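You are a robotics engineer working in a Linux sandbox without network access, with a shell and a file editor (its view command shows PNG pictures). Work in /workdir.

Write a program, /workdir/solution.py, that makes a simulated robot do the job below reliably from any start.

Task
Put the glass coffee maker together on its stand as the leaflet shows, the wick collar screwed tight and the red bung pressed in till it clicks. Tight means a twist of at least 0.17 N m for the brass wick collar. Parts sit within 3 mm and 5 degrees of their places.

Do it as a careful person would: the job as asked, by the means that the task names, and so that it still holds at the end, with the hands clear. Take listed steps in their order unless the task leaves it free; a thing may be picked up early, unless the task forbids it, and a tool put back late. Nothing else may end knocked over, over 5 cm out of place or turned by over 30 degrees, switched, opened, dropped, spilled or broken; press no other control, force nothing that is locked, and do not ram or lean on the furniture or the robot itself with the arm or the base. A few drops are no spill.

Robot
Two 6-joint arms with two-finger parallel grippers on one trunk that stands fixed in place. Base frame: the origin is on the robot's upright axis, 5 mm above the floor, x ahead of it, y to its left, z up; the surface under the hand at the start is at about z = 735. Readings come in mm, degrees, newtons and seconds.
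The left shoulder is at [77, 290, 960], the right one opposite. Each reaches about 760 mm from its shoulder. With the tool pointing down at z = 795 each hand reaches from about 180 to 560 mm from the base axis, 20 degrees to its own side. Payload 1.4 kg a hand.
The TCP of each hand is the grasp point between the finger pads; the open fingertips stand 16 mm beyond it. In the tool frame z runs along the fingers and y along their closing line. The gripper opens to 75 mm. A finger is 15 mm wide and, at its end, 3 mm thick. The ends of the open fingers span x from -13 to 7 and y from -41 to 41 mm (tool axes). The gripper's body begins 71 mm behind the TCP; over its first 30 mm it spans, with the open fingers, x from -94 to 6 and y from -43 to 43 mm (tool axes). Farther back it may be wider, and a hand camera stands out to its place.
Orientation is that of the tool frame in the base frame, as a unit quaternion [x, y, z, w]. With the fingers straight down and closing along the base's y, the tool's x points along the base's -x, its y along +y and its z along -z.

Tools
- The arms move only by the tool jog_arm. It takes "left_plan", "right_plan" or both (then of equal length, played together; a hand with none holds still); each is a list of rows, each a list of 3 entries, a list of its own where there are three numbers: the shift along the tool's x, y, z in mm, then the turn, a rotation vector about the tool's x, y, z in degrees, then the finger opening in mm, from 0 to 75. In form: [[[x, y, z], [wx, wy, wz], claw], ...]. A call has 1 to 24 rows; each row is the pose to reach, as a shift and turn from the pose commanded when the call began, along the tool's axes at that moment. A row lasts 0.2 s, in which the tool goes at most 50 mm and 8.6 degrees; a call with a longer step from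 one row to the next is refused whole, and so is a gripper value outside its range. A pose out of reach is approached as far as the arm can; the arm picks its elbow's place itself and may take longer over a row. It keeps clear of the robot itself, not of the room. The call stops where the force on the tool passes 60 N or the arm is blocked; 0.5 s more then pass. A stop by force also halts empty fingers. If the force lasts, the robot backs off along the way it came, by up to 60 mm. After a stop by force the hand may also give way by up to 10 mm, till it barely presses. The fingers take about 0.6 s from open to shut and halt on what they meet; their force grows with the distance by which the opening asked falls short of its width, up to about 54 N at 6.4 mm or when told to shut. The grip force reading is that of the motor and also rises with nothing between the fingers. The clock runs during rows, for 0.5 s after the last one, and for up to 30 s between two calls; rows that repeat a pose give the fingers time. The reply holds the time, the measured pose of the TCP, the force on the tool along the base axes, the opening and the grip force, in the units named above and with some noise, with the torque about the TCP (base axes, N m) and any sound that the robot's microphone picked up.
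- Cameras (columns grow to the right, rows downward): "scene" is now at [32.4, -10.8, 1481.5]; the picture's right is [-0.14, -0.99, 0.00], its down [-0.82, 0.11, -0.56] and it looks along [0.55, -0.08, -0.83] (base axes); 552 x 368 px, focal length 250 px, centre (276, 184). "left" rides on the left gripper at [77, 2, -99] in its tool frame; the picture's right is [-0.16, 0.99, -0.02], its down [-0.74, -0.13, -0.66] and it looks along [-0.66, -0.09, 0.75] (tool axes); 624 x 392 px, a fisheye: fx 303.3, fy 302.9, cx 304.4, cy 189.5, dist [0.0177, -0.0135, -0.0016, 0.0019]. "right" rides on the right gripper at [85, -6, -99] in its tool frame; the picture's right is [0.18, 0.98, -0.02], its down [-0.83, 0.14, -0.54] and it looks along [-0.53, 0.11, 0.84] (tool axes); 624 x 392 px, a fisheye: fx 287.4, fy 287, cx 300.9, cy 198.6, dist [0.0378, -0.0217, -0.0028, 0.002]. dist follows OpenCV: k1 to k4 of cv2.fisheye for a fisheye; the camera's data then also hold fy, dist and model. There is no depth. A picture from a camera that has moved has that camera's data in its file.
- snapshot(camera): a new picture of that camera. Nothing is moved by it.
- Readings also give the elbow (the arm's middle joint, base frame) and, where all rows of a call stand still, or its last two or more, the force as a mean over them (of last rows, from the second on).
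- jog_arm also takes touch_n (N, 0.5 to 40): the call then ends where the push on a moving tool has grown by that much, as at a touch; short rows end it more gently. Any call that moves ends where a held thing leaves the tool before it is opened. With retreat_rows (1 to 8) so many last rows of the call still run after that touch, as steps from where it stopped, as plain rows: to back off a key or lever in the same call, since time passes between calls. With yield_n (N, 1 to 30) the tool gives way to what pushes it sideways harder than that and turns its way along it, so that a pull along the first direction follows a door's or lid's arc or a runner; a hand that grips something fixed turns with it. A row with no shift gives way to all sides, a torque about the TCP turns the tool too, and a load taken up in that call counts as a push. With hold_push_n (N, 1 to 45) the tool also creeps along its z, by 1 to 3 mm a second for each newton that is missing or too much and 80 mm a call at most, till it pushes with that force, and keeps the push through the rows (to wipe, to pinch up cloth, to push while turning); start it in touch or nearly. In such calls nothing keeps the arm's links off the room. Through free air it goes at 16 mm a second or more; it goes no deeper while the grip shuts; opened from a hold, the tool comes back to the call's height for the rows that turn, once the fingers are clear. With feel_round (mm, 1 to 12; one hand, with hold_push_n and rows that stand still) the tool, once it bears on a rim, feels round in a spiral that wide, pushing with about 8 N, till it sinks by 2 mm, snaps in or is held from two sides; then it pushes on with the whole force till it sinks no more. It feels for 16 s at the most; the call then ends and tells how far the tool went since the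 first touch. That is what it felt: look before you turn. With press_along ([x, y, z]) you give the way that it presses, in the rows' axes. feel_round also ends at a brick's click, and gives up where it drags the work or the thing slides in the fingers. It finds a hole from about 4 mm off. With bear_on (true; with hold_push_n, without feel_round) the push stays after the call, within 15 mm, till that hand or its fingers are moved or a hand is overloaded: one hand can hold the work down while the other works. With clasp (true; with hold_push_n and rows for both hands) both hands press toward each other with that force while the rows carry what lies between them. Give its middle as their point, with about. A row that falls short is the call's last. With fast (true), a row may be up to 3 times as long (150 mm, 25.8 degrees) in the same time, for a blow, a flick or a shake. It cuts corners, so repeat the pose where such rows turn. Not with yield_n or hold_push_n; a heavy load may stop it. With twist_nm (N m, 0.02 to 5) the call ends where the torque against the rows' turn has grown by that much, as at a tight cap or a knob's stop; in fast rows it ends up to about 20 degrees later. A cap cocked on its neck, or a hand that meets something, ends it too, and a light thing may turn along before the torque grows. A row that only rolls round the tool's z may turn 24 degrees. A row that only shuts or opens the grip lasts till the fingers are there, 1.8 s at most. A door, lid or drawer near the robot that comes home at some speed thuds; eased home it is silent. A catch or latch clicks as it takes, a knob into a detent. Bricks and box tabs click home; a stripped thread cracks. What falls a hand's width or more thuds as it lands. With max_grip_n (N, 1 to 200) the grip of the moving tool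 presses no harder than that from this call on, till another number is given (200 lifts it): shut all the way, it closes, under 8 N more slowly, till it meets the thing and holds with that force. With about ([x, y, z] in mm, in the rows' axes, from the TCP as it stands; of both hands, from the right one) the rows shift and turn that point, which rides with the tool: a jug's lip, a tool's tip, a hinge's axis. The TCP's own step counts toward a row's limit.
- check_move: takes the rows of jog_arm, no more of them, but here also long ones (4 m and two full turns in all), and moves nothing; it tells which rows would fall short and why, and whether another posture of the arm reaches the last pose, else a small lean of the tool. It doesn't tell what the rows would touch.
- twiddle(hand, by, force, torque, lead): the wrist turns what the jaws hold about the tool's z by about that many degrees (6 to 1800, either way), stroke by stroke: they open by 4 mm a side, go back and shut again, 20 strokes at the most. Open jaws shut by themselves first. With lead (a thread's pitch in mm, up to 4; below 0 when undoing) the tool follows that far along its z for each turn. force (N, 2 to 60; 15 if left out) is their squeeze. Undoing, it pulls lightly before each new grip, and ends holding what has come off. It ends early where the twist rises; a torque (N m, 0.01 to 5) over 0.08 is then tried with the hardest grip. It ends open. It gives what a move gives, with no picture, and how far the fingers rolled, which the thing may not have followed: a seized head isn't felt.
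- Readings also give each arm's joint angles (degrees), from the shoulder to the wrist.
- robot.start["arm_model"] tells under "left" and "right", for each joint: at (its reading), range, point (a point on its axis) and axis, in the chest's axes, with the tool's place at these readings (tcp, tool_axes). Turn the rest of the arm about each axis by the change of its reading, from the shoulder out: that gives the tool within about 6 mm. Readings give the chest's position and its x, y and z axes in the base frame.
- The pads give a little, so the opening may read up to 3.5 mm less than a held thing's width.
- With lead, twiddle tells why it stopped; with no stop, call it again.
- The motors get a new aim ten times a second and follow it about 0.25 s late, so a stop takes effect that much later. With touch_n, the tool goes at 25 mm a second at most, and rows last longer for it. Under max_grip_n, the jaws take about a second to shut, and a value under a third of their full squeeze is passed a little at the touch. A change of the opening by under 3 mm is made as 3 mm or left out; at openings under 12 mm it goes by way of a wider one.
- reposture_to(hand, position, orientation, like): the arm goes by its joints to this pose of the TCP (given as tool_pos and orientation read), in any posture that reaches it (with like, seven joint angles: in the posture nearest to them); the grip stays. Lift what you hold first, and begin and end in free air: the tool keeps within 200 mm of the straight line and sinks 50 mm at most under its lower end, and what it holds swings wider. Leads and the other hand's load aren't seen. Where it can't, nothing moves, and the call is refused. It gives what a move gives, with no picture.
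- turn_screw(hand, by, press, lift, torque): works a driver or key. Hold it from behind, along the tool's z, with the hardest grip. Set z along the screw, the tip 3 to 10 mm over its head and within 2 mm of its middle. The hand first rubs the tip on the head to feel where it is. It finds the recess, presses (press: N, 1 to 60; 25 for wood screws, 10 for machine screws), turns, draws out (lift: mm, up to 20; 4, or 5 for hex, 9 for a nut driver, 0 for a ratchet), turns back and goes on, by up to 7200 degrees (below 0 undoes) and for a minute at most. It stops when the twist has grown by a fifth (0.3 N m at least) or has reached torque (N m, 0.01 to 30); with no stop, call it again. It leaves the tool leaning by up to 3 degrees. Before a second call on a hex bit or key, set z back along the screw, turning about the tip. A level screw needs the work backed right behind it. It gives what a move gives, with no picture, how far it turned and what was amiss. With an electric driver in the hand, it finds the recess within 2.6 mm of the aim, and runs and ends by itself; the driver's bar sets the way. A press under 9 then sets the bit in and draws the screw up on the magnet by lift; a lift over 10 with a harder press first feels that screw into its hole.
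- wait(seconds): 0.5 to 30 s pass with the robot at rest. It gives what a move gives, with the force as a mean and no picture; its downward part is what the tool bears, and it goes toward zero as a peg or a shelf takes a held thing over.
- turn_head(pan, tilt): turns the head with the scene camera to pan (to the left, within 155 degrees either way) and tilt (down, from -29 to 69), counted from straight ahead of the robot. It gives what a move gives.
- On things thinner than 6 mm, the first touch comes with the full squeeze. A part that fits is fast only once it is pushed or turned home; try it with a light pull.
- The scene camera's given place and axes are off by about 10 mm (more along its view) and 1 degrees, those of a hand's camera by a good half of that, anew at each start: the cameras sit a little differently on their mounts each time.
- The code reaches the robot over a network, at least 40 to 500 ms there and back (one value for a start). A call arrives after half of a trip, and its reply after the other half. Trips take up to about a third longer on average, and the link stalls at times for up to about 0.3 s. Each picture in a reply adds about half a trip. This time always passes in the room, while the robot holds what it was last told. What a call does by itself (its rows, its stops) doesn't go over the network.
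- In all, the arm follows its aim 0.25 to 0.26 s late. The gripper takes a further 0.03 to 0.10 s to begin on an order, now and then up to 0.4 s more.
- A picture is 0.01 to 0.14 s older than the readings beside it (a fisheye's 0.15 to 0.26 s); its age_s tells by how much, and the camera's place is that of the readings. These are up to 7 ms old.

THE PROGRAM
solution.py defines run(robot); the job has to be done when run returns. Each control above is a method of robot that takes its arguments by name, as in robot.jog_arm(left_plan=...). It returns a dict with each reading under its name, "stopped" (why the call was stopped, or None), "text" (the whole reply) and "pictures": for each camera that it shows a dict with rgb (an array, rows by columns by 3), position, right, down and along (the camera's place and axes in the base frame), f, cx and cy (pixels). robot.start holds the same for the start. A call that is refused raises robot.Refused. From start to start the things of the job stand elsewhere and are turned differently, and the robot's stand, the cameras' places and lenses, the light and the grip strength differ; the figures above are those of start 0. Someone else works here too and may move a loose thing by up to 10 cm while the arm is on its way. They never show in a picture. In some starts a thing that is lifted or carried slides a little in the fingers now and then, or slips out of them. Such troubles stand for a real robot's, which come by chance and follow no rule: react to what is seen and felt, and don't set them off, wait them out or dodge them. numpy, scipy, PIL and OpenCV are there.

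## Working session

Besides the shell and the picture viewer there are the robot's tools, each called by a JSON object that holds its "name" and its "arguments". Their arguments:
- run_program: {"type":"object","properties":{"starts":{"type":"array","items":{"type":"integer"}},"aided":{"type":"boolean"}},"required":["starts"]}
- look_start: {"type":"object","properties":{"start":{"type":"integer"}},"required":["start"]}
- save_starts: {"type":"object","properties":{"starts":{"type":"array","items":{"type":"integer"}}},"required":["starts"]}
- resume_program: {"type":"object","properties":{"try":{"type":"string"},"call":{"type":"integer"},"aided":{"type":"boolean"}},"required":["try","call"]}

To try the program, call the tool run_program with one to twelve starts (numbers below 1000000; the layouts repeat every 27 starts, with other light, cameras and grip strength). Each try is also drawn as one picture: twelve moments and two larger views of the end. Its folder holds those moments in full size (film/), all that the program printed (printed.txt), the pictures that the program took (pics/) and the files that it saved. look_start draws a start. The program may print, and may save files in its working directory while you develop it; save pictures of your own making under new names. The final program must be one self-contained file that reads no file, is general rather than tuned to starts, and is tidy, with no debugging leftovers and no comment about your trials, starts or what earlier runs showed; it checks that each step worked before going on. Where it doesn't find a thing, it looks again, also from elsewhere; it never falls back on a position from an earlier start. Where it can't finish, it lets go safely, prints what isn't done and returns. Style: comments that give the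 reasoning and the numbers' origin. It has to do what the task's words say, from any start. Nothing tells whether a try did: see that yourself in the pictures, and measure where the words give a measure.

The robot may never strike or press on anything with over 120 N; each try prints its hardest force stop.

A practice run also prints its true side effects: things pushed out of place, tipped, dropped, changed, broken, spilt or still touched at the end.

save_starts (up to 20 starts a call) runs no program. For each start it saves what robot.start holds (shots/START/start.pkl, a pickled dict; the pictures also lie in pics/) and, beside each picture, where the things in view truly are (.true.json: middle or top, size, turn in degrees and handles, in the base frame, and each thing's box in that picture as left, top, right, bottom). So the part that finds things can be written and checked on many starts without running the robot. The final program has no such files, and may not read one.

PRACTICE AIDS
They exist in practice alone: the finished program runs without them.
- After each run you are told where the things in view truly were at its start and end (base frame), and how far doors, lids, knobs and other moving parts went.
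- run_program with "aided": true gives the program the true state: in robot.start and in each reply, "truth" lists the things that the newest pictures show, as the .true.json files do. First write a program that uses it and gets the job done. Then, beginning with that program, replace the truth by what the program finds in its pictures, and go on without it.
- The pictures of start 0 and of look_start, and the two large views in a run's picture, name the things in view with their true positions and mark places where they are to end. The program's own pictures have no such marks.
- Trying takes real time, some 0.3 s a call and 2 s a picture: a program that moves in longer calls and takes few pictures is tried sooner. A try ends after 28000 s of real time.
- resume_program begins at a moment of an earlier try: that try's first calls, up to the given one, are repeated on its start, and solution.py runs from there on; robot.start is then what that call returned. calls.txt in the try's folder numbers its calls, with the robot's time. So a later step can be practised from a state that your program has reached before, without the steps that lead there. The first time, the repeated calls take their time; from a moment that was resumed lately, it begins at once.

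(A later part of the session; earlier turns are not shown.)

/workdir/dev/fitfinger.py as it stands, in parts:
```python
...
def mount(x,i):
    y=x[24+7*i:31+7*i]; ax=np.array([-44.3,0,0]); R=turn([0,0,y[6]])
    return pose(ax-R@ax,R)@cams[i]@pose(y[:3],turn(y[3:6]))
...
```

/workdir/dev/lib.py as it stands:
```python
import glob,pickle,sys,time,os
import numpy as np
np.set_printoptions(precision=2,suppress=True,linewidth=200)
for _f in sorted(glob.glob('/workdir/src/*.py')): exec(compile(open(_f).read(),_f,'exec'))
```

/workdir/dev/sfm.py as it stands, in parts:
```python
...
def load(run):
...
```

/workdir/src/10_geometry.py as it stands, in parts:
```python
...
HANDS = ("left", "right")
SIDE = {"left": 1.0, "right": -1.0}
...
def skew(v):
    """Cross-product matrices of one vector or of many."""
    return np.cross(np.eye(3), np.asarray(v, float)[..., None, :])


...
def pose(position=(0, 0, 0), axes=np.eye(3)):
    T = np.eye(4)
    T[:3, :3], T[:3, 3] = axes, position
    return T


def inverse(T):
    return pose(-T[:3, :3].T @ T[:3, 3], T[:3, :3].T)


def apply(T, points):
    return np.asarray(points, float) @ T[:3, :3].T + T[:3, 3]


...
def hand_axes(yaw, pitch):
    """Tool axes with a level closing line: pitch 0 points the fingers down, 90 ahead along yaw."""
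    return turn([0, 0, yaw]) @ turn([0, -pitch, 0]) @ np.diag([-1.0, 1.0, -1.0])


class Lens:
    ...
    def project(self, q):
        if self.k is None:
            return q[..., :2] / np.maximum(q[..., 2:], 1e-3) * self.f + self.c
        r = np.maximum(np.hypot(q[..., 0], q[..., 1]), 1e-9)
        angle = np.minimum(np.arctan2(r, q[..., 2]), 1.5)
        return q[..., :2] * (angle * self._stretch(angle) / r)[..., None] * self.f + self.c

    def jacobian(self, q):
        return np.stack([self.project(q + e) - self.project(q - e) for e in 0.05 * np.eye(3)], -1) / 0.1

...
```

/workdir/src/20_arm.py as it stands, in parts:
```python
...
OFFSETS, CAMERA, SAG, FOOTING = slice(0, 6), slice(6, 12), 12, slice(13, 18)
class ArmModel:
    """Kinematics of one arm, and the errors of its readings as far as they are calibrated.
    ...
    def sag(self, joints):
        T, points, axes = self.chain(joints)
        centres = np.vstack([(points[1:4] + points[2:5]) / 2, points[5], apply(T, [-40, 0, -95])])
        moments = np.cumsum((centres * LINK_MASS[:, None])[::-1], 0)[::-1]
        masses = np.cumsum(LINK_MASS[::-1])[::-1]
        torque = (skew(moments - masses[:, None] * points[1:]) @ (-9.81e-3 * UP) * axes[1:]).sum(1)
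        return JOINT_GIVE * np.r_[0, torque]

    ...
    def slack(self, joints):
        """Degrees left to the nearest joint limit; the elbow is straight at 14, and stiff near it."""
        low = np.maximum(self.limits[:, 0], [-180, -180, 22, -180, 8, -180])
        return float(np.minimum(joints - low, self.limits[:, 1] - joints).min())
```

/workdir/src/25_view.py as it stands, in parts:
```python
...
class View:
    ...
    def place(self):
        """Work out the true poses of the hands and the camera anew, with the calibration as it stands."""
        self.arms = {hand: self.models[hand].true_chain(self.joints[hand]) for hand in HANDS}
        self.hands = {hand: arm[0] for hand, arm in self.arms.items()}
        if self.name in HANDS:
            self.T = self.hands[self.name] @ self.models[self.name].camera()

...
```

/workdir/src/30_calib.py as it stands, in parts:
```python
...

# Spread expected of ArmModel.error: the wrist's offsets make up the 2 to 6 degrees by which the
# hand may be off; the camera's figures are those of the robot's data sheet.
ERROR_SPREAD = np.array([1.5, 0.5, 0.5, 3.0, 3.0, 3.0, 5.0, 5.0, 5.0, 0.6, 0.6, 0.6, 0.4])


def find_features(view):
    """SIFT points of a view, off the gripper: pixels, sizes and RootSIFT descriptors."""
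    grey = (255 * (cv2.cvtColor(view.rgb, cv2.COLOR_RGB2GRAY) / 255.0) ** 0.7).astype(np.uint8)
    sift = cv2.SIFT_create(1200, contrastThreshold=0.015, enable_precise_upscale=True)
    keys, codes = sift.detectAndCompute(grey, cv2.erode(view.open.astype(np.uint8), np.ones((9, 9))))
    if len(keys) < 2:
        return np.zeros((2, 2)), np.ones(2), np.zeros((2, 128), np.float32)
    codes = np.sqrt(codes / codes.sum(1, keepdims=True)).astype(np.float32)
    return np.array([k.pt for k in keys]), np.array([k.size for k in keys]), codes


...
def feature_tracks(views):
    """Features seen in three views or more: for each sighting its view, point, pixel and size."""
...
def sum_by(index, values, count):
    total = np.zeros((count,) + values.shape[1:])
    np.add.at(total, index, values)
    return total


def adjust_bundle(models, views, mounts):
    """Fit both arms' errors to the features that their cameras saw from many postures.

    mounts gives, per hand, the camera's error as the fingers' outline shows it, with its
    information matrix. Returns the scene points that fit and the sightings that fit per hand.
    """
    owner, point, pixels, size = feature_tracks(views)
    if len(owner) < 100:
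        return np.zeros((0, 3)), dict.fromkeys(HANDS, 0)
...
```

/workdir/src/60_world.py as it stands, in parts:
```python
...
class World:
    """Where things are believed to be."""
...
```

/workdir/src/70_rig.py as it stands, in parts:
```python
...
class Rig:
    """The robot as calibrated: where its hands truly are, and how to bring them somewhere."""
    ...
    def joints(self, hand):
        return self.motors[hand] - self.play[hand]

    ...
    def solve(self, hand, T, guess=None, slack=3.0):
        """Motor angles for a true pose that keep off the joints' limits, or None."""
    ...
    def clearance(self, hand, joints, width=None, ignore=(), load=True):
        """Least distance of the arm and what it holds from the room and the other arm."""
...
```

View /workdir/start0/pics/000_scene.png

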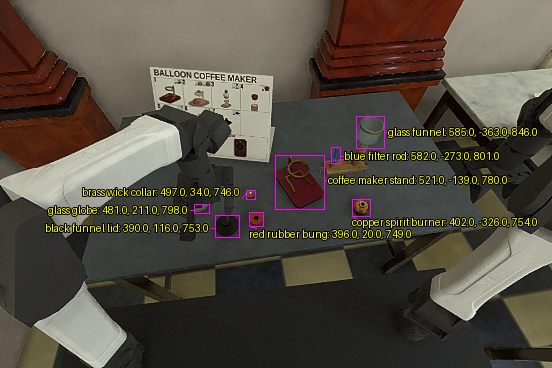

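```bash
cd /workdir && ls runs runs/005_start5 runs/005_start5/pics | head -150; cat dev/e3.py dev/e4.py dev/base1.py; cat shots/5/pics/*scene.true.json | head -c 3000; ls shots/5 shots/5/pics
```

```text
runs:
002_start0
003_start0
004_start0
004_start5
005_start0
005_start5
006_start5
007_start5
008_start5
009_start5
010_start0
010_start5
011_start1
011_start2
011_start3
011_start4
012_start1
012_start2
012_start3
012_start4
013_start5

runs/005_start5:
calls.txt
film
film.png
log.pkl
pics
printed.txt
solution.py

runs/005_start5/pics:
000_left.json
000_left.png
000_right.json
000_right.png
000_scene.json
000_scene.png
003_left.json
003_left.png
006_left.json
006_left.png
008_left.json
008_left.png
010_left.json
010_left.png
013_left.json
013_left.png
015_left.json
015_left.png
020_right.json
020_right.png
022_right.json
022_right.png
025_right.json
025_right.png
027_right.json
027_right.png
029_right.json
029_right.png
032_right.json
032_right.png
037_right.json
037_right.png
039_right.json
039_right.png
041_right.json
041_right.png
045_right.json
045_right.png
046_scene.json
046_scene.png
051_left.json
051_left.png
054_left.json
054_left.png
059_left.json
059_left.png
063_left.json
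063_left.png
068_left.json
068_left.png
070_left.json
070_left.png
075_left.json
075_left.png
078_left.json
078_left.png
080_left.json
080_left.png
085_left.json
085_left.png
089_left.json
089_left.png
092_left.json
092_left.png
094_left.json
094_left.png
096_left.json
096_left.png
099_left.json
099_left.png
101_left.json
101_left.png
106_left.json
106_left.png
111_right.json
111_right.png
114_right.json
114_right.png
118_right.json
118_right.png
123_right.json
123_right.png
125_right.json
125_right.png
127_right.json
127_right.png
130_right.json
130_right.png
132_right.json
132_right.png
134_right.json
134_right.png
139_right.json
139_right.png
143_right.json
143_right.png
148_right.json
148_right.png
152_right.json
152_right.png
154_right.json
154_right.png
156_right.json
156_right.png
def run(robot):
    d = Dev(robot); rng=np.random.default_rng(1)
    try:
        for h,sg in (('left',1),('right',-1)): d.move(h,[250,sg*520,1000],ori(sg*30,20))
        d.snap('scene')
        for h,sg in (('left',1),('right',-1)):
            n=0;tries=0
            while n<48 and tries<4000:
                tries+=1
                p=np.array([rng.uniform(260,600),sg*rng.uniform(-130,400),rng.uniform(770,1130) if n%3==0 else rng.uniform(770,950)])
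                az=np.degrees(np.arctan2(p[1]-sg*300,p[0]-60))
                pitch=rng.uniform(0,80) if n%4 else rng.uniform(0,15)
                R=ori(az+rng.uniform(-35,35),pitch)
                if not d.clear(p,R,22) or not d.pathok(h,p,R,m=22): continue
                d.move(h,p,R,hold=2); d.snap(h); n+=1
            p,R=d.pose(h); d.move(h,[p[0]-40,p[1],max(p[2],1030)],ori(-sg*10,50))
            d.move(h,[250,sg*520,1000],ori(sg*30,20))
    finally:
        d.save()
def run(robot):
    d = Dev(robot)
    def via(h,p,R,m=12):
        if not d.clear(np.array(p,float),R,m): print('not clear',h,p); return False
        if d.pathok(h,p,R,m=m): d.move(h,p,R,hold=2); return True
        p0,R0=d.pose(h)
        for z in (900,1000):
            a=np.array([p0[0]-25,p0[1],max(z,p0[2])]);b=np.array([p[0]-25,p[1],max(z,p[2])])
            if d.pathok(h,a,R0,m=m) and d.pathok(h,b,R,a,R0,m=m) and d.pathok(h,p,R,b,R,m=m):
                d.move(h,a,R0);d.move(h,b,R);d.move(h,p,R,hold=2); return True
        print('no path',h,p); return False
    try:
        for h,sg in (('left',1),('right',-1)):
            d.move(h,[480,sg*260,1080],ori(-10 if sg>0 else 15,65))
            for w in (75,60,45,30,15,0):
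                p,R=d.pose(h); d.move(h,p,R,w=w,hold=4); d.snap(h)
            d.move(h,p,R,w=75,hold=4)
        d.move('right',[400,-110,1030],ori(70,50))
        for o in (ori(-20,30),ori(-20,70),ori(-60,30)):
            d.move('left',[440,30,990],o,hold=2); d.snap('right')
        d.move('right',[380,-170,1050],ori(70,50)); d.move('left',[440,30,1000],ori(-20,50),hold=2); d.snap('right'); d.snap('scene')
        for h,sg in (('left',1),('right',-1)): d.move(h,[250,sg*520,1000],ori(sg*30,20))
        zt=d.truth['stand']['foot_top_z'][0]
        for h,sg in (('left',1),('right',-1)):
            for n,t in d.truth.items():
                if n=='leaflet': continue
                c=np.array(t['centre'],float)
                if c[1]*sg<-(200 if n=='stand' else 0): continue
                az=np.degrees(np.arctan2(c[1]-sg*300,c[0]-60)); top=t['foot_top_z'][1]; rad=max(t['size'][:2])/2
                L=[(rad+35,zt+52,42,0),(rad+35,zt+52,42,30),(5,top+36,5,0),(-35,top+36,0,0)]
                if n=='globe': L=[(95,zt+90,48,0),(95,zt+135,48,25),(10,top+36,25,0),(-20,top+36,15,0),(95,zt+60,45,-20)]
                if n=='funnel': L=[(85,zt+175,48,0),(85,zt+130,48,20),(0,top+36,30,0),(80,top+20,45,0)]
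                if n=='rod': L=[(60,zt+100,48,0),(60,zt+70,48,0),(0,top+36,20,0)]
                if n=='stand': L=[(140,zt+75,45,0),(140,zt+75,45,30),(140,zt+75,45,-30),(50,top+36,20,0),(10,top+36,15,0),(0,top+80,15,0),(140,zt+110,35,0)]
                for back,z,pitch,dy in L:
                    a=np.radians(az+dy); p=np.array([c[0]-back*np.cos(a),c[1]-back*np.sin(a),z])
                    if via(h,p,ori(az+dy,pitch)): d.snap(h); print(len([1 for l in d.log if l[0]=='snapshot' and l[1]['camera']!='scene'])-1,h,n,back,pitch,dy)
            p,R=d.pose(h); d.move(h,[p[0]-60,p[1],max(p[2],1000)],ori(-sg*10,30))
            d.move(h,[250,sg*520,1000],ori(sg*30,20))
    finally:
        d.save()
import numpy as np, cv2, pickle, os, sys
sys.path.insert(0,'/workdir/dev')
from scipy.spatial.transform import Rotation as Rot
from kin import *
DOWN = np.diag([-1.0, 1.0, -1.0])
def Rz(a): return Rot.from_euler('z', a, degrees=True).as_matrix()
def Ry(a): return Rot.from_euler('y', a, degrees=True).as_matrix()
def Rx(a): return Rot.from_euler('x', a, degrees=True).as_matrix()
def ori(yaw=0, pitch=0, roll=0): return Rz(yaw) @ Ry(-pitch) @ DOWN @ Rz(roll)
HP=np.array([[x,y,16] for x in(-13,7) for y in (-41,0,41)]+[[x,y,z] for x in(-94,-44,6) for y in (-45,0,45) for z in(-71,-110)]+[[x,y,-30] for x in(-55,7) for y in (-43,43)]+[[x,y,z] for x in(45,75,110) for y in (-25,25) for z in(-80,-125)],float)
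class Dev:
    def __init__(s, robot):
        s.r = robot; s.last = robot.start; s.log = []
        s.w = {h: 75 for h in ('left', 'right')}
        s.K = {h: Kin(robot.start,h) for h in ('left','right')}
        s.truth={}
        s.note(robot.start)
    def note(s,r):
        for t in r.get('truth') or []: s.truth[t['name'].split()[-1]]=t
    def pose(s, h):
        return np.array(s.last[h + '_tool_pos'], float), Rot.from_quat(s.last[h + '_orientation']).as_matrix()
    def call(s, name, **k):
        r = getattr(s.r, name)(**k)
        if 'left_tool_pos' in r: s.last = r
        s.log.append((name, k, r)); s.note(r)
        return r
    def clear(s,p,R,m=15):
        P=HP@R.T+p
        for n,t in s.truth.items():
            if n=='leaflet': continue
            rad=max(t['size'][:2])/2+m+(15 if n=='stand' else 0)
            if np.any((np.linalg.norm(P[:,:2]-t['centre'][:2],axis=1)<rad)&(P[:,2]<t['foot_top_z'][1]+m)): return False
        zt=s.truth['stand']['foot_top_z'][0]
        return P[:,2].min()>zt+m and P[:,0].max()<660
    def pathok(s,h,p,R,p0=None,R0=None,m=15):
        if p0 is None: p0,R0=s.pose(h)
        q=q6(s.last,h); rv=Rot.from_matrix(R0.T @ R).as_rotvec()
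        for t in np.linspace(0,1,16)[1:]:
            pp=p0+(np.array(p)-p0)*t; RR=R0@Rot.from_rotvec(rv*t).as_matrix()
            q,e=s.K[h].ik(pp,RR,q)
            if e>0.5 or q[2]<25 or abs(q[3])>85 or abs(q[5])>110 or not 10<q[4]<170 or not s.clear(pp,RR,m): return False
        return True
    def move(s, h, p, R=None, w=None, step=35, ang=7, hold=0, **k):
        p0, R0 = s.pose(h)
        p = np.array(p, float); R = R0 if R is None else R
        if w is not None: s.w[h] = w
        d = R0.T @ (p - p0); rv = Rot.from_matrix(R0.T @ R).as_rotvec(degrees=True)
        n = max(1, int(np.ceil(max(np.linalg.norm(d) / step, np.linalg.norm(rv) / ang))))
        if n + hold > 24:
            s.move(h, (p0 + p) / 2, R0 @ Rot.from_rotvec(rv / 2, degrees=True).as_matrix(), None, step, ang, 0, **k)
            return s.move(h, p, R, None, step, ang, hold, **k)
        rows = [[list(d * min(i, n) / n), list(rv * min(i, n) / n), s.w[h]] for i in range(1, n + 1 + hold)]
        r = s.call('jog_arm', **{h + '_plan': rows}, **k)
        if r['stopped']: print('STOPPED', r['stopped'])
        return r
    def snap(s,h): return s.call('snapshot',camera=h)
    def save(s):
        pickle.dump((s.r.start, s.log), open('log.pkl', 'wb'))
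{"time_s": 0.0, "things": [{"name": "coffee maker stand", "centre": [481.0, -97.0, 777.0], "size": [116.0, 170.0, 90.0], "yaw": -100.0, "tilt": 0, "foot_top_z": [732.0, 822.0], "box": [269, 163, 299, 210]}, {"name": "copper spirit burner", "centre": [474.0, 51.0, 751.0], "size": [52.0, 52.0, 38.0], "yaw": -88.0, "tilt": 0, "foot_top_z": [732.0, 770.0], "box": [241, 187, 254, 201]}, {"name": "glass globe", "centre": [563.0, 192.0, 795.0], "size": [88.0, 83.0, 125.0], "yaw": -85.0, "tilt": 0, "foot_top_z": [732.0, 857.0]}, {"name": "glass funnel", "centre": [538.0, -348.0, 843.0], "size": [74.0, 74.0, 192.0], "yaw": -92.0, "tilt": 0, "foot_top_z": [747.0, 939.0], "box": [349, 142, 365, 159]}, {"name": "blue filter rod", "centre": [541.0, -258.0, 798.0], "size": [22.0, 22.0, 98.0], "yaw": -92.0, "tilt": 0, "foot_top_z": [749.0, 847.0]}, {"name": "black funnel lid", "centre": [352.0, -208.0, 750.0], "size": [76.0, 76.0, 35.0], "yaw": -114.0, "tilt": 0, "foot_top_z": [732.0, 767.0], "box": [308, 207, 328, 226]}, {"name": "brass wick collar", "centre": [395.0, 153.0, 743.0], "size": [30.0, 30.0, 22.0], "yaw": -114.0, "tilt": 0, "foot_top_z": [732.0, 754.0], "box": [217, 211, 226, 220]}, {"name": "red rubber bung", "centre": [463.0, 165.0, 746.0], "size": [44.0, 44.0, 27.0], "yaw": -101.0, "tilt": 0, "foot_top_z": [732.0, 759.0], "box": [212, 193, 224, 204]}]}shots/5:
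pics
start.pkl

shots/5/pics:
000_left.json
000_left.png
000_left.true.json
000_right.json
000_right.png
000_right.true.json
000_scene.json
000_scene.png
000_scene.true.json
```

```bash
cd /workdir && cat dev/fitall.py dev/vw.py dev/x1.py dev/x4.py
```

```text
# joint fit of shape dimensions, part places and arm errors to edges in many views
exec(open('/workdir/dev/vw.py').read())
from scipy.sparse.linalg import spsolve
class PShape:
    """edges with identifiers; circles (cx,r,z), walls (cx,r0,z0,r1,z1), segments (p,q,normal-dirs)"""
    def __init__(s,sh,circles,walls,segs=()):
        s.sh=sh;s.C=np.array(circles,float).reshape(-1,3);s.W=np.array(walls,float).reshape(-1,5);s.S=np.array(segs,float).reshape(-1,6);s.height=sh.height;s.radius=sh.radius
        s.n=2*len(s.C)+2*len(s.W)+2*len(s.S)+1;s.x=np.zeros(s.n)
    def distance(s,p): return s.sh.distance(p)
    def full(s,eye,sp):
        P=[];T=[];D=[];k=0
        def add(p,t,d):
            dd=np.zeros((len(p),s.n,3))
            for j,v in d: dd[:,j]+=v
            P.append(p);T.append(t);D.append(dd)
        for cx,r,z in s.C:
            a=np.linspace(0,2*np.pi,max(8,int(2*np.pi*r/sp)),endpoint=False);e=np.c_[np.cos(a),np.sin(a),0*a]
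            add(r*e+[cx,0,z],np.c_[-np.sin(a),np.cos(a),0*a],[(k,e),(k+1,UP),(s.n-1,np.array([float(cx==15),0,0]))]);k+=2
        for cx,r0,z0,r1,z1 in s.W:
            E=eye-[cx,0,0];c=(r0+(r1-r0)/(z1-z0)*(E[2]-z0))/np.hypot(E[0],E[1])
            if abs(c)<.97:
                n=max(1,int(np.hypot(r1-r0,z1-z0)/sp));t=(np.arange(n)[:,None]+.5)/n
                for a in np.arctan2(E[1],E[0])+np.arccos(c)*np.array([1,-1]):
                    e=np.array([np.cos(a),np.sin(a),0]);f=r0*e+[cx,0,z0];h=r1*e+[cx,0,z1]
                    add(f+t*(h-f),np.tile(unit(h-f),(n,1)),[(k,(1-t)*e),(k+1,t*e),(s.n-1,np.array([float(cx==15),0,0]))])
            k+=2
        for g in s.S:
            for m in (1,-1):
                p,q=g[:3]*[1,m,1],g[3:]*[1,m,1];n=max(1,int(np.linalg.norm(q-p)/sp));t=(np.arange(n)[:,None]+.5)/n
                add(p+t*(q-p),np.tile(unit(q-p),(n,1)),[(k,m*np.cross(unit(q-p),UP)),(k+1,UP)])
            k+=2
        P,T,D=np.vstack(P),np.vstack(T),np.vstack(D);return P,T,D
    def edges(s,eye,sp):
        P,T,D=s.full(eye,sp);s.lastD=D;return P,np.c_[T,np.arange(len(P))]
def box(p,c,h,r=0):
    q=np.abs(p-c)-h;q[...,:2]+=r
    d=np.hypot(np.maximum(q[...,0],0),np.maximum(q[...,1],0))+np.minimum(np.maximum(q[...,0],q[...,1]),0)-r
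    return np.maximum(d,q[...,2])
class St:
    height=90;radius=85
    ring=Lathe([(29,73),(38,73),(38,83),(31.5,83),(29,79)],[],[]);post=Lathe([(0,14),(9,14),(9,20),(6,23),(6,86),(0,90)],[],[])
    def distance(s,p):
        m=np.stack([p[...,0],np.abs(p[...,1]),p[...,2]],-1)
        return np.min([box(p,[0,0,7],[85,58,7],18),s.ring.distance(p-[15,0,0]),s.post.distance(p-[68,0,0]),box(m,[19,30,17],[29,3.5,3]),box(m,[45,0,17],[3.5,33,3]),box(m,[58,0,78],[8,5,4])],0)
PS={n:PShape(sh,[(0,*c) for c in sh.circles],[(0,*w) for w in sh.walls]) for n,sh in SHAPES.items()}
PS['stand']=PShape(St(),[(15,38,83),(15,38,73),(15,31.5,83),(15,29,73)],[(15,38,73,38,83),(68,6,25,6,72)],
  [(-85,0,14,-85,40,14),(-67,58,14,67,58,14),(85,40,14,85,0,14),(-85,0,0,-85,40,0),(-67,58,0,67,58,0),(-8,26.5,20,40,26.5,20),(41.5,25,20,41.5,0,20),(-8,36,20,15,35,20),(-28,31,20,-12,27.3,20),(-8,26.5,14,40,26.5,14),(41.5,25,14,41.5,0,14)])
NE=13+3+2+9+6
def campose(m,v,x):
    m.error[:]=x[:13];pts=m.points.copy();tool=m.tool.copy()
    q=m.true_joints(v.joints);q=q+x[27:33]*np.sign(v.dq);T,P,A=m.chain(q)
    ua,fa=unit(P[2]-P[1]),unit(P[3]-P[2])
    sh=x[18]*ua+x[19]*fa+x[20]*A[1]+x[21]*A[4]+x[22]*A[5]+x[23]*unit(np.cross(A[1],UP))
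    T=shifted(T,sh)
    # twists between the pitch joints
    for k,(pv,ax) in enumerate(((P[1],unit(np.cross(A[1],UP))),(P[2],ua),(P[3],fa))):
        R=turn(ax*x[24+k]);T=pose(pv-R@pv,R)@T
    R=turn([x[16],x[17],0]);b=m.points[0];T=pose(b-R@b+x[13:16],R)@T
    return T@inverse(m.chain(v.joints)[0])@v.read@m.mount_error()
def setup(starts):
    D=[]
    for s in starts:
        _,M,A=calv(f'runs/004_start{s}',f'runs/004_start{s}');_,_,B=calv(f'runs/005_start{s}',f'runs/004_start{s}')
        V=A+B[16:]
        last={}
        for v in V: v.models=M;v.dq=v.joints-last.get(v.name,v.joints);last[v.name]=v.joints
        t0=A[0].truth;X={h:np.r_[M[h].error,np.zeros(NE-13)] for h in HANDS};mt={h:fit_mount(M[h],[v for v in A if v.name==h]) for h in HANDS}
        parts={}
        for n,ps in PS.items():
            T=tpose(t0[n]);c=apply(T,[0,0,ps.height/2])
            vs=[v for v in V if v.sees(c[None])[0] and v.truth[n]['centre']==t0[n]['centre'] and np.linalg.norm(v.T[:3,3]-c)<420];vs=sorted(vs,key=lambda v:np.linalg.norm(v.T[:3,3]-c))
            class W:
                height=ps.height;distance=ps.distance
                def edges(s,e,sp): return ps.full(e,sp)[:2]
            parts[n]=dict(truth=T,T=fit_shape(W(),T,[8,8,6,0,0,2 if n=='stand' else 0],[(v,I4,()) for v in vs[:12]]).T,vs=vs[:60])
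        D.append(dict(M=M,V=V,X=X,mt=mt,parts=parts))
    return D
def solve(D,ext,tsig,reaches,shape=True):
    names=list(PS);so={};k=0
    for n in names: so[n]=k;k+=PS[n].n
    NS=k;per=2*NE+4*len(names);N=NS+per*len(D)
    for R in reaches:
        H=np.zeros((N,N));g=np.zeros(N);stat=[];cnt=np.zeros(N)
        for di,d in enumerate(D):
            o=NS+per*di
            for v in d['V']:
                m=d['M'][v.name];x=d['X'][v.name];J=[]
                v.T=T0=campose(m,v,x);v.hands={}
                for e in np.eye(NE)*.01:
                    T1=campose(m,v,x+e);J.append(np.r_[T1[:3,3]-T0[:3,3],np.radians(turn_of(T1[:3,:3]@T0[:3,:3].T))]/.01)
                v.J=np.array(J).T;m.error[:]=x[:13]
            for pi,n in enumerate(names):
                p=d['parts'][n];ps=PS[n];T=p['T']
                for v in p['vs']:
                    P,Tn=visible_edges(v,ps,T,[(PS[k],q['T']) for k,q in d['parts'].items() if k!=n and np.linalg.norm(q['T'][:3,3]-T[:3,3])<200])
                    if len(P)<5: continue
                    Dd=ps.lastD[Tn[:,3].astype(int)];P=P+np.einsum('nkj,k->nj',Dd,ps.x);W=apply(T,P)
                    pr,gr=edge_profiles(v,W,Tn[:,:3]@T[:3,:3].T,R);pl,he=peak(pr*np.exp(-.5*((np.arange(pr.shape[1])/2-R)/R)**2) if R>2 else pr);miss=.5*pl-R
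                    ok=(abs(miss)<R-.4)&(he>FAINT_EDGE);w=ok*he/(he+3*FAINT_EDGE)/(1+(miss/(R/3.))**2)**2
                    Jc=-np.c_[gr,np.cross(W-v.T[:3,3],gr)]@v.J
                    J=np.c_[np.einsum('nkj,nj->nk',Dd,gr@T[:3,:3]),Jc,gr,np.radians(np.cross(W-T[:3,3],gr)[:,2])]
                    idx=np.r_[so[n]+np.arange(ps.n),o+NE*HANDS.index(v.name)+np.arange(NE),o+2*NE+4*pi+np.arange(4)]
                    H[np.ix_(idx,idx)]+=J.T@(J*w[:,None]);g[idx]+=J.T@(w*miss);stat.append(miss[he>3*FAINT_EDGE])
                ii=o+2*NE+4*pi+np.arange(4);ww=np.array([1/tsig**2]*3+[1e4 if n!='stand' else .01])
                H[ii,ii]+=ww;g[ii]-=ww*np.r_[T[:3,3]-p['truth'][:3,3],turn_of(T[:3,:3]@p['truth'][:3,:3].T)[2]]
            for hi,h in enumerate(HANDS):
                ii=o+NE*hi+np.arange(NE);sg=np.r_[ERROR_SPREAD,ext];H[ii,ii]+=sg**-2;g[ii]-=d['X'][h]*sg**-2
                ii=ii[6:12];H[np.ix_(ii,ii)]+=d['mt'][h][1]*3;g[ii]-=3*d['mt'][h][1]@(d['X'][h][6:12]-d['mt'][h][0])
        for n in names:
            ii=so[n]+np.arange(PS[n].n);w=1 if shape else 1e6;H[ii,ii]+=w;g[ii]-=w*PS[n].x*(1 if shape else 0)
        st=np.linalg.solve(H,g)
        for n in names: PS[n].x+=st[so[n]:so[n]+PS[n].n]
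        for di,d in enumerate(D):
            o=NS+per*di
            for hi,h in enumerate(HANDS): d['X'][h]+=st[o+NE*hi:o+NE*hi+NE]
            for pi,n in enumerate(names):
                y=st[o+2*NE+4*pi:][:4];T=d['parts'][n]['T'];d['parts'][n]['T']=pose(T[:3,3]+y[:3],turn([0,0,y[3]])@T[:3,:3])
        stat=np.concatenate(stat);print(R,len(stat),'med %.3f'%np.median(abs(stat)),'in %.3f'%np.mean(abs(stat)<.5),flush=True)
def report(D):
    for d in D:
        for h in HANDS: x=d['X'][h];print(h,'off',x[:6],'mount',x[6:12],'sag %.2f'%x[12],'\n     base',x[13:18],'len',x[18:24],'twist',x[24:27],'dir',x[27:33])
        print('  ',{n:np.round(p['T'][:3,3]-p['truth'][:3,3],1).tolist() for n,p in d['parts'].items()})
def shapes():
    for n,ps in PS.items():
        print(n);k=0
        for c in ps.C: print('   circle',c[1:],'->',c[1:]+ps.x[k:k+2]);k+=2
        if n=='globe': print('   ball',ps.x[k+2:-1].reshape(-1,2).mean(1))
        for w in ps.W[:1 if n=='globe' else 9]: print('   wall',w[1:],'->',w[[1,3]]+ps.x[k:k+2]);k+=2
        for g in ps.S: print('   seg',g,'n',np.cross(unit(g[3:]-g[:3]),UP)[:2],ps.x[k:k+2]);k+=2
        if n=='stand': print('  ring x',15+ps.x[-1])
if __name__=='__main__':
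    D=setup((0,5));ext=np.r_[[6]*3,[.5]*2,[2]*6,[.3]*3,[.1]*6]
    solve(D,ext,20,[6,5,4,3,3]);solve(D,ext,.3,[4,4,3,3,2,2,2]);report(D);shapes()
    pickle.dump(([(d['X'],{n:p['T'] for n,p in d['parts'].items()}) for d in D],{n:p.x for n,p in PS.items()}),open('dev/all.pkl','wb'))
exec(open('/workdir/dev/lib.py').read())
def loadv(run,E=None):
    st,log=pickle.load(open(f'{run}/log.pkl','rb')); M={h:ArmModel(st,h) for h in HANDS}; V=[];last=st
    if E is not None:
        for h in HANDS: M[h].error[:]=E[h]
    truth={}
    for t in st.get('truth') or []: truth[t['name'].split()[-1]]=t
    for n,k,r in log:
        for t in r.get('truth') or []: truth[t['name'].split()[-1]]=t
        if n=='snapshot' and k['camera']!='scene': h=k['camera'];V.append(View(h,r['pictures'][h],last,M));V[-1].truth=dict(truth)
        elif 'left_tool_pos' in r: last=r
    return st,M,V
def grid(ims,cols,out='v/a.png'):
    H=max(i.shape[0] for i in ims);W=max(i.shape[1] for i in ims);rows=-(-len(ims)//cols)
    g=np.zeros((rows*H,cols*W,3),np.uint8)
    for k,i in enumerate(ims): g[k//cols*H:k//cols*H+i.shape[0],k%cols*W:k%cols*W+i.shape[1]]=i
    cv2.imwrite(out,g[...,::-1])
def lab(im,t):
    im=np.ascontiguousarray(im);cv2.putText(im,str(t),(24,14),0,0.5,(255,255,0),1);return im
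def bright(im,g=0.7): return (255*(im/255.)**g).astype(np.uint8)
def calv(run,cal): return loadv(run,pickle.load(open(f'{cal}/cal.pkl','rb'))[0])
def plane(v,o,ex,ey,xr,yr,sc=4,tick=10,g=0.7):
    xs=np.arange(xr[0],xr[1],1/sc);ys=np.arange(yr[1],yr[0],-1/sc)
    P=np.asarray(o,float)+xs[None,:,None]*np.asarray(ex,float)+ys[:,None,None]*np.asarray(ey,float)
    uv=v.pixels(P).astype(np.float32)
    im=bright(cv2.remap(v.rgb,uv[...,0],uv[...,1],cv2.INTER_CUBIC),g).copy()
    for x in range(int(np.ceil(xr[0]/tick))*tick,int(xr[1]),tick):
        u=int(round((x-xr[0])*sc))
        for y in range(int(np.ceil(yr[0]/tick))*tick,int(yr[1]),tick):
            w=int(round((yr[1]-y)*sc)); im[max(w-1,0):w+1,max(u-1,0):u+1]=(0,255,0)
        if x%(2*tick)==0: cv2.putText(im,str(x),(u-8,im.shape[0]-3),0,0.35,(255,255,0),1)
    for y in range(int(np.ceil(yr[0]/tick))*tick,int(yr[1]),tick): cv2.putText(im,str(y),(0,int((yr[1]-y)*sc)+3),0,0.35,(255,255,0),1)
    return im
def side(v,c,r,z0,z1,sc,tick=10):
    c=np.array(c,float);d=unit((c-v.T[:3,3])*[1,1,0]);return plane(v,c,np.cross(d,UP),UP,(-r,r),(z0,z1),sc,tick)
def overlay(v,items,half=None,sc=4,others=(),size=400):
    shape,T=items[0];c=v.pixels(apply(T,[0,0,shape.height/2]))
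    if half is None: half=1.25*max(shape.radius*1.2,shape.height/2)*300/np.linalg.norm(T[:3,3]-v.T[:3,3])
    sc=size/2/half
    A=np.array([[-sc,0,size/2+sc*c[0]],[0,-sc,size/2+sc*c[1]]]) if v.name!='scene' else np.array([[sc,0,size/2-sc*c[0]],[0,sc,size/2-sc*c[1]]])
    im=bright(cv2.warpAffine(v.rgb,A,(size,size),flags=cv2.INTER_CUBIC)).copy()
    for k,(shape,T) in enumerate(items):
        P,_=visible_edges(v,shape,T,list(others)+[it for j,it in enumerate(items) if j!=k])
        for p in v.pixels(apply(T,P))@A[:,:2].T+A[:,2]: cv2.circle(im,tuple(np.round(p*16).astype(int)),14,(0,255,0) if k==0 else (0,255,255),-1,cv2.LINE_AA,4)
    return im
def tpose(t): return pose(t['centre'][:2]+[t['foot_top_z'][0]],turn([0,0,t['yaw']+90]) if 'stand' in t['name'] else np.eye(3))
I4=np.eye(4)
def go(d):
    h='left';w=d.world
    d.goto('right',pose([250,-480,1000],hand_axes(-30,20)))
    T=pose([420,200,900],hand_axes(-15,30));d.goto(h,T);d.say(h,'arrive');print(d.tool(h)[:3,3]-T[:3,3])
    # open-loop small steps
    for ax in np.eye(3):
        for sg in (1,-1):
            o=[]
            for k in range(8):
                P=d.tool(h);A=d.models[h].chain(d.motors[h])[0];d.jog(h,[shifted(A,sg*ax*1.0)]*2);o.append(d.tool(h)[:3,3]-P[:3,3])
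            print(sg*ax,np.array(o).T.round(1).tolist(),d.force(h))
    for dv in ([10,0,0],[0,10,0],[0,0,-10],[-10,-10,10]):
        T=shifted(T,dv);o=[]
        for k in range(6):
            d.move(h,T);o.append(np.round(d.miss(h,T),2).tolist())
        print(dv,o)
    # burner to a nearer spot
    B=w.places['burner'];R=hand_axes(d.radial(h,B[:3,3]),25);G=pose(B[:3,3]+[0,0,20],R)
    d.goto(h,shifted(G,[0,0,60]));d.look(h);d.tell('burner','collar')
    c=d.truth['burner']['centre']
    if np.hypot(c[0]-B[0,3],c[1]-B[1,3])>2: B=tpose(d.truth['burner']);G=pose(B[:3,3]+[0,0,20],R);w.places['burner']=B;d.goto(h,shifted(G,[0,0,60]))
    d.move(h,G);d.settle(h,G);d.say(h,'at burner');print(d.grip(h,0));d.say(h,'gripped');d.look(h)
    d.load[h]=('burner',inverse(d.tool(h))@B);del w.places['burner']
    d.move(h,shifted(G,[0,0,60]));d.say(h,'lifted');d.look(h);d.tell('burner')
    S=np.array([390,270,w.table]);G=pose(S+[0,0,20],hand_axes(d.radial(h,S),25));d.goto(h,shifted(G,[0,0,40]));d.move(h,shifted(G,[0,0,5]));d.settle(h,shifted(G,[0,0,5]));d.say(h,'above')
    d.move(h,shifted(G,[0,0,-8]),pace=1,touch_n=4);d.say(h,'touch');B=d.tool(h)@d.load[h][1];print(B[:3,3]);d.grip(h,75);d.load[h]=None;w.places['burner']=B
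    d.move(h,shifted(G,[0,0,70]));d.look(h);d.tell('burner','collar')
    # collar
    C=tpose(d.truth['collar']);w.places['collar']=C;G=pose(C[:3,3]+[0,0,17],hand_axes(d.radial(h,C[:3,3]),0));d.grip(h,55)
    d.goto(h,shifted(G,[0,0,50]));d.look(h);d.tell('collar')
    if np.linalg.norm(tpose(d.truth['collar'])[:3,3]-C[:3,3])>2: C=tpose(d.truth['collar']);w.places['collar']=C;G=pose(C[:3,3]+[0,0,17],hand_axes(d.radial(h,C[:3,3]),0));d.goto(h,shifted(G,[0,0,50]))
    d.move(h,shifted(G,[0,0,6]));d.settle(h,G);d.say(h,'at collar');d.grip(h,0);d.say(h,'gripped');d.look(h)
    d.load[h]=('collar',inverse(d.tool(h))@C);del w.places['collar'];print(d.load[h][1][:3,3])
    d.move(h,shifted(G,[0,0,70]));d.look(h);d.tell('collar')
    G=pose(B[:3,3]+[0,0,38+17],hand_axes(d.radial(h,B[:3,3])+70,0));d.goto(h,shifted(G,[0,0,30]));d.move(h,shifted(G,[0,0,5]));d.settle(h,shifted(G,[0,0,5]));d.say(h,'above');d.look(h);d.tell('collar','burner')
    d.move(h,shifted(G,[0,0,-15]),pace=1,touch_n=4);d.say(h,'touch');d.look(h);d.tell('collar','burner')
    d.call('wait',seconds=0.5);d.say(h,'wait')
def go(d):
    rng=np.random.default_rng(0);w=d.world
    d.goto('right',pose([250,-480,1000],hand_axes(-30,20)))
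    h='left';m=d.models[h];E=[];D=[]
    for k in range(10):
        p=np.array([rng.uniform(380,540),rng.uniform(0,300),rng.uniform(940,1020)]);T=pose(p,hand_axes(d.radial(h,p),rng.uniform(45,70)))
        d.goto(h,shifted(T,[0,0,40]));d.move(h,T);o=[]
        for i in range(5): o.append(apart(d.tool(h),T)[0]);d.move(h,T)
        d.settle(h,T);e0=d.tool(h)[:3,3]-T[:3,3];d.move(h,shifted(T,[0,0,-4]),2,free=False);e1=d.tool(h)[:3,3]-T[:3,3]+[0,0,4]
        d.move(h,shifted(T,[0,0,-14]),2,free=False);e2=d.tool(h)[:3,3]-T[:3,3]+[0,0,14]
        print(np.array(o),e0,e1,e2);E.append(o)
    print(np.sqrt(np.mean(np.square(E),0)))
    d.grip(h,28)
    for p,pitch in (([590,420],30),([380,400],0)):
        G=pose([*p,w.table+14.2*np.cos(np.radians(pitch))+5.7*np.sin(np.radians(pitch))],hand_axes(d.radial(h,[*p,0]),pitch))
        d.goto(h,shifted(G,[0,0,40]));d.move(h,shifted(G,[0,0,4]));d.move(h,shifted(G,[0,0,-2]),2,free=False);d.say(h,'contact')
        tip=apply(d.tool(h),[5.7 if pitch else 0,0,14.2])
        for F in (3,6,12,18,24,30,36,42,46,30,15,5,0):
            ok=d.push(h,-F*UP,tip);d.say(h,f'F{F}');print('       off',m.chain(d.aim[h])[0][:3,3]-m.chain(d.motors[h])[0][:3,3],d.aim[h]-d.motors[h])
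            if not ok: break
        d.move(h,shifted(G,[0,0,40]));d.say(h,'up')
```

```bash
cd /workdir && cat > dev/t6.py <<'E'
exec(open('/workdir/dev/lib.py').read())
R,xs=pickle.load(open('/workdir/dev/all.pkl','rb'))
for X,P in R:
    for h in HANDS: print(h,X[h][:6],X[h][6:12],X[h][12].round(2),X[h][13:18],'\n    ',X[h][18:])
st=pickle.load(open('shots/0/start.pkl','rb'))
print(st['arm_model']['left'])
print([k for k in st]);print({k:v for k,v in st['pictures']['left'].items() if k!='rgb'})
E
python3 dev/t6.py; cat runs/013_start5/calls.txt | tail -5; cat dev/ld.py
```

```text
left [-0.01  0.   -0.    0.17  0.14 -0.2 ] [-9.21  1.52 -6.25 -0.08  0.46 -0.32] 0.09 [-0.14 -1.17 -3.08  0.01 -0.98] 
     [-0.29  0.67  1.01  0.41 -0.14  0.4  -0.07  0.04 -0.07 -0.08 -0.01  0.    0.01 -0.01 -0.01]
right [ 0.94  0.24  0.1  -3.32  3.97  1.4 ] [-2.56  0.93  3.37 -0.46  0.24 -0.33] -0.16 [-11.85   5.5   -0.88   0.25  -0.98] 
     [-0.41 -0.22  0.36 -0.12 -0.28  0.36  0.02 -0.05 -0.03 -0.09  0.    0.   -0.    0.   -0.  ]
left [-0.26  0.7  -0.69 -3.11 -0.79 -0.92] [ 4.89  2.08  5.41 -0.02  0.31  0.11] -0.32 [-16.66  -0.53  -3.57   0.26  -1.29] 
     [-0.78 -0.49  0.47  0.53  0.26  0.98  0.01  0.02 -0.06 -0.08  0.01  0.01 -0.02 -0.03  0.01]
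right [-0.4   0.32  0.74 -1.56 -0.75  5.43] [ 4.97 -3.48  0.67  0.39  0.21  0.08] 0.09 [-2.01 -3.63  0.26  0.14 -1.44] 
     [-0.25  0.84  0.48 -0.38  1.18  0.18 -0.02  0.   -0.04 -0.07 -0.01  0.01  0.01 -0.03 -0.04]
{'at': [31.34, 16.17, 0.0, 91.19, 72.64, 89.75, 31.21], 'range': [[-148.0, 173.0], [-88.0, 118.0], [0.0, 0.0], [2.0, 175.0], [-88.0, 88.0], [2.0, 178.0], [-118.0, 118.0]], 'point': [[60.0, 300.0, -40.9], [77.1, 289.6, 0.0], [77.1, 289.6, 0.0], [139.9, 251.3, 253.6], [354.9, 120.4, 237.7], [388.6, 99.8, 163.7], [354.8, 120.3, 128.4]], 'axis': [[0.0, 0.0, -1.0], [0.5202, 0.8541, 0.0], [0.0, 0.0, 0.0], [0.5202, 0.8541, 0.0], [0.5202, 0.8541, 0.0], [0.8541, -0.5202, 0.0], [0.0023, 0.0038, 1.0]], 'slides': [False, False, False, False, False, False, False], 'tcp': [310.5, 119.9, -2.5], 'tool_axes': [[-1.0, 0.0024, 0.0023], [0.0024, 1.0, -0.0038], [-0.0023, -0.0038, -1.0]]}
['stopped', 'text', 'time_s', 'left_tool_pos', 'left_orientation', 'left_force', 'left_wrist_torque', 'left_width', 'left_grasp_force', 'left_joint angles', 'left_elbow', 'right_tool_pos', 'right_orientation', 'right_force', 'right_wrist_torque', 'right_width', 'right_grasp_force', 'right_joint angles', 'right_elbow', 'chest position', 'chest axes', 'head pan, tilt', 'pictures', 'arm_model']
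{'position': array([ 233.9,  122.8, 1057.2]), 'right': array([0.16, 0.99, 0.01]), 'down': array([ 0.74, -0.13,  0.66]), 'along': array([ 0.66, -0.1 , -0.75]), 'f': 303.3, 'cx': 304.4, 'cy': 189.5, 'fy': 302.9, 'dist': array([ 0.02, -0.01, -0.  ,  0.  ]), 'model': 'fisheye', 'age_s': 0.184}
145 163.7 s jog_arm
146 165.2 s jog_arm
147 166.3 s jog_arm
148 167.5 s jog_arm
149 169.1 s jog_arm
exec(open('/workdir/dev/fitall.py').read().split("if __name__")[0])
def loadall():
    R,xs=pickle.load(open('dev/all.pkl','rb'));out=[]
    for s,(X,P) in zip((0,5),R):
        _,M,A=calv(f'runs/004_start{s}',f'runs/004_start{s}');_,_,B=calv(f'runs/005_start{s}',f'runs/004_start{s}');last={}
        for v in A+B[16:]:
            v.dq=v.joints-last.get(v.name,v.joints);last[v.name]=v.joints;v.T=campose(M[v.name],v,X[v.name])
        out.append((A,B,P))
    return out
```

```bash
cd /workdir && python3 - <<'E'
s=open('src/30_calib.py').read()
a=s.index('# Spread expected');b=s.index('def find_features')
s=s[:a]+'''# Spread expected of ArmModel.error: the wrist's offsets make up the 2 to 6 degrees by which the
# hand may be off, the camera's figures are those of the robot's data sheet, and an arm's foot
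# stands about a centimetre and a degree off its drawing.
ERROR_SPREAD = np.array([1.0, 0.5, 0.5, 3.0, 3.0, 3.0, 5.0, 5.0, 5.0, 0.6, 0.6, 0.6, 0.25, 9.0, 5.0, 3.0, 0.5, 1.0])
ERRORS = len(ERROR_SPREAD)


'''+s[b:]
a=s.index('def adjust_bundle')
s=s[:a]+'''def error_jacobian(view, points):
    """Pixels of scene points, and their change with the points and with the errors of the view's arm."""
    model, (_, pivots, axes) = view.models[view.name], view.arms[view.name]
    q = apply(inverse(view.T), points)
    J = view.lens.jacobian(q)
    by_point = J @ view.T[:3, :3].T
    by_joint = np.radians(by_point @ np.cross(points[:, None] - pivots, axes).transpose(0, 2, 1))
    by_sag = by_joint @ model.sag(view.joints[view.name])[:, None]
    by_tilt = np.radians(by_point @ skew(points - pivots[0]))[..., :2]
    return view.lens.project(q), by_point, np.concatenate([by_joint, -J, np.radians(J @ skew(q)), by_sag, -by_point, by_tilt], -1)


def adjust_bundle(models, views, mounts):
    """Fit both arms' errors to the features that their cameras saw from many postures.

    mounts gives, per hand, the camera's error as the fingers' outline shows it, with its
    information matrix. Returns the scene points that fit and the sightings that fit per hand.
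    """
    owner, point, pixels, size = feature_tracks(views)
    if len(owner) < 100:
        return np.zeros((0, 3)), dict.fromkeys(HANDS, 0)
    count = point.max() + 1
    of_view = [owner == i for i in range(len(views))]
    block = {hand: slice(n * ERRORS, (n + 1) * ERRORS) for n, hand in enumerate(HANDS)}
    rays = np.zeros((len(owner), 3))
    for view, own in zip(views, of_view):
        rays[own] = view.lens.rays(pixels[own]) @ view.T[:3, :3].T
    eyes = np.array([v.T[:3, 3] for v in views])[owner]
    # Nearest point to its rays, drawn weakly to half a metre's distance where they are parallel.
    across = 1.0005 * np.eye(3) - rays[:, :, None] * rays[:, None, :]
    X = np.linalg.solve(sum_by(point, across, count), sum_by(point, across @ (eyes + 500 * rays)[..., None], count))[..., 0]
    # The tolerance (px) shrinks as the fit improves, so that false matches drop out.
    for tolerance in [20] * 4 + [8] * 3 + [3] * 4 + [1.5] * 4 + [0.8] * 8:
        miss, by_point, by_error = -pixels, np.zeros((len(owner), 2, 3)), np.zeros((len(owner), 2, 2 * ERRORS))
        for view, own in zip(views, of_view):
            view.place()
            seen, by_point[own], by_error[own, :, block[view.name]] = error_jacobian(view, X[point[own]])
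            miss[own] += seen
        distance = np.linalg.norm(miss, axis=1)
        weight = (2 / (1 + (distance / tolerance) ** 2) / np.maximum(1, size / 4) ** 2)[:, None, None]
        weighted_point, weighted_error = (weight * by_point).transpose(0, 2, 1), (weight * by_error).transpose(0, 2, 1)
        Hpp = sum_by(point, weighted_point @ by_point, count)
        Hpp = np.linalg.inv(Hpp * (1 + 1e-4 * np.eye(3)) + 1e-6 * np.eye(3))
        Hep, gp = sum_by(point, weighted_error @ by_point, count), sum_by(point, weighted_point @ miss[..., None], count)
        H = (weighted_error @ by_error).sum(0) - (Hep @ Hpp @ Hep.transpose(0, 2, 1)).sum(0)
        g = ((weighted_error @ miss[..., None]).sum(0) - (Hep @ Hpp @ gp).sum(0))[:, 0]
        for hand in HANDS:
            own, error = block[hand], models[hand].error
            H[own, own] += np.diag(ERROR_SPREAD ** -2)
            g[own] += error * ERROR_SPREAD ** -2
            H[own, own][CAMERA, CAMERA] += mounts[hand][1]
            g[own][CAMERA] += mounts[hand][1] @ (error[CAMERA] - mounts[hand][0])
        step = -np.linalg.solve(H, g)
        move = -(Hpp @ (gp + Hep.transpose(0, 2, 1) @ step[:, None]))[..., 0]
        X += move * np.minimum(1, 300 / np.maximum(np.linalg.norm(move, axis=1), 1e-9))[:, None]
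        for hand in HANDS:
            models[hand].error += step[block[hand]]
    for view in views:
        view.place()
    fits = distance < 1.0
    names = np.array([v.name for v in views])[owner]
    return X[np.bincount(point[fits], minlength=count) >= 3], {h: int((fits & (names == h)).sum()) for h in HANDS}
'''
open('src/30_calib.py','w').write(s)
E
cat > dev/t7.py <<'E'
exec(open('/workdir/dev/lib.py').read())
st=pickle.load(open('shots/0/start.pkl','rb'))
R0=type('R0',(),dict(start=st));w=World();w.table=960;w.far=620
r=Rig(R0,w)
L=[(250,330,1030,-5,5),(270,130,1030,-20,10),(330,0,1040,-65,20),(400,100,1030,15,20),(520,50,1070,10,55),(500,200,1040,-25,35),(400,380,1030,-35,20),(380,300,1090,-30,60),(300,250,1150,-10,30),(300,470,1030,-55,15)]
for h in HANDS:
  for x,y,z,yaw,p in L:
    q=r.solve(h,pose([x,y*SIDE[h],z],hand_axes(yaw*SIDE[h],p)))
    print(h,(x,y,z,yaw,p),q, None if q is None else (r.models[h].slack(q),r.clearance(h,q)))
for s in range(14):
    st=pickle.load(open(f'shots/{s}/start.pkl','rb'));print(s,st['left_tool_pos'],st['right_tool_pos'],[np.round(np.degrees(np.arccos(ArmModel(st,h).mount[2,2]))) for h in HANDS],ArmModel(st,'left').mount[:3,3])
E
python3 dev/t7.py
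```

```text
left (250, 330, 1030, -5, 5) [ -7.2  -11.5  102.38  83.81  88.95 -12.12] (4.18734289948641, 55.33449355739742)
left (270, 130, 1030, -20, 10) [38.02  0.66 91.04 78.24 93.11 17.8 ] (9.757382017078115, 54.9801650677216)
left (330, 0, 1040, -65, 20) [ 47.33  22.94  61.88  75.28  84.01 -16.63] (12.717610759731997, 64.61945216101208)
left (400, 100, 1030, 15, 20) [ 32.09  22.64  64.26  78.47 104.63  45.35] (9.533765585314498, 54.61799043121664)
left (520, 50, 1070, 10, 55) [ 37.49  28.07  60.47  46.54 127.39  32.07] (38.47155017027051, 78.641163860956)
left (500, 200, 1040, -25, 35) [ 10.94  18.33  72.64  53.98  81.96 -11.57] (34.01913282693363, 53.71474535887353)
left (400, 380, 1030, -35, 20) [-15.26  11.92  78.52  75.8   74.65 -48.46] (12.19959902199561, 54.613755449807286)
left (380, 300, 1090, -30, 60) [-15.97 -22.54 113.38  38.23  51.32 -27.32] (43.323950808402394, 95.307064322526)
left (300, 250, 1150, -10, 30) None None
left (300, 470, 1030, -55, 15) None None
right (250, 330, 1030, -5, 5) [ -7.06 -11.47 102.34  83.8   88.95 -12.04] (4.198824856948249, 55.33451069223827)
right (270, 130, 1030, -20, 10) [38.1   0.73 90.96 78.24 93.11 17.81] (9.762509429421257, 54.980181492654765)
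right (330, 0, 1040, -65, 20) [ 47.39  23.03  61.77  75.3   84.01 -16.64] (12.701835022263893, np.float64(15.67717197574801))
right (400, 100, 1030, 15, 20) [ 32.17  22.73  64.12  78.5  104.63  45.36] (9.503707440617532, 54.617997085842376)
right (520, 50, 1070, 10, 55) [ 37.57  28.17  60.34  46.57 127.39  32.08] (38.34255950426947, np.float64(56.47291649233057))
right (500, 200, 1040, -25, 35) [ 11.03  18.4   72.57  53.97  81.97 -11.54] (34.0295592464748, 53.71476773652989)
right (400, 380, 1030, -35, 20) [-15.14  11.94  78.5   75.77  74.66 -48.41] (12.228827253540487, 54.61375689865224)
right (380, 300, 1090, -30, 60) [-15.82 -22.52 113.4   38.14  51.38 -27.25] (43.384055406258426, 89.729358757525)
right (300, 250, 1150, -10, 30) None None
right (300, 470, 1030, -55, 15) None None
0 [310.5, 119.7, 957.5] [299.2, -554.8, 957.1] [np.float64(42.0), np.float64(33.0)] [ 76.81   2.39 -99.56]
1 [277.9, 438.3, 958.0] [242.2, -484.1, 1012.6] [np.float64(40.0), np.float64(42.0)] [ 80.9    4.55 -98.98]
2 [321.5, 85.5, 955.4] [328.3, -218.4, 994.6] [np.float64(41.0), np.float64(40.0)] [  85.62    4.71 -102.66]
3 [369.9, 212.0, 961.4] [322.3, -86.2, 961.2] [np.float64(38.0), np.float64(36.0)] [  80.54    7.29 -103.79]
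4 [302.1, 141.8, 957.5] [324.0, -76.4, 956.9] [np.float64(39.0), np.float64(41.0)] [  84.21    8.84 -102.63]
5 [310.5, 116.7, 978.0] [287.2, -169.2, 1000.4] [np.float64(41.0), np.float64(34.0)] [  83.35   11.37 -100.5 ]
6 [333.9, 210.7, 981.5] [310.4, -120.2, 959.1] [np.float64(36.0), np.float64(35.0)] [  81.58   13.55 -101.99]
7 [321.1, 91.4, 970.0] [253.4, -468.8, 1017.3] [np.float64(41.0), np.float64(35.0)] [  83.18   13.06 -101.41]
8 [305.6, 135.2, 957.8] [290.2, -163.1, 1002.4] [np.float64(34.0), np.float64(38.0)] [  84.69    9.91 -103.53]
9 [326.8, 221.2, 959.3] [266.1, -57.9, 960.2] [np.float64(41.0), np.float64(43.0)] [  85.9     1.87 -100.54]
10 [341.9, 197.5, 951.9] [352.8, -493.0, 951.5] [np.float64(41.0), np.float64(33.0)] [  80.57    4.86 -104.54]
11 [353.9, 177.8, 958.2] [319.0, -97.0, 958.0] [np.float64(39.0), np.float64(35.0)] [  81.77    9.87 -103.71]
12 [349.9, 182.4, 957.8] [320.9, -90.4, 957.7] [np.float64(35.0), np.float64(40.0)] [  84.21    3.11 -103.12]
13 [366.5, 283.5, 959.3] [268.8, -44.1, 959.4] [np.float64(36.0), np.float64(36.0)] [  84.32    6.24 -103.38]
```

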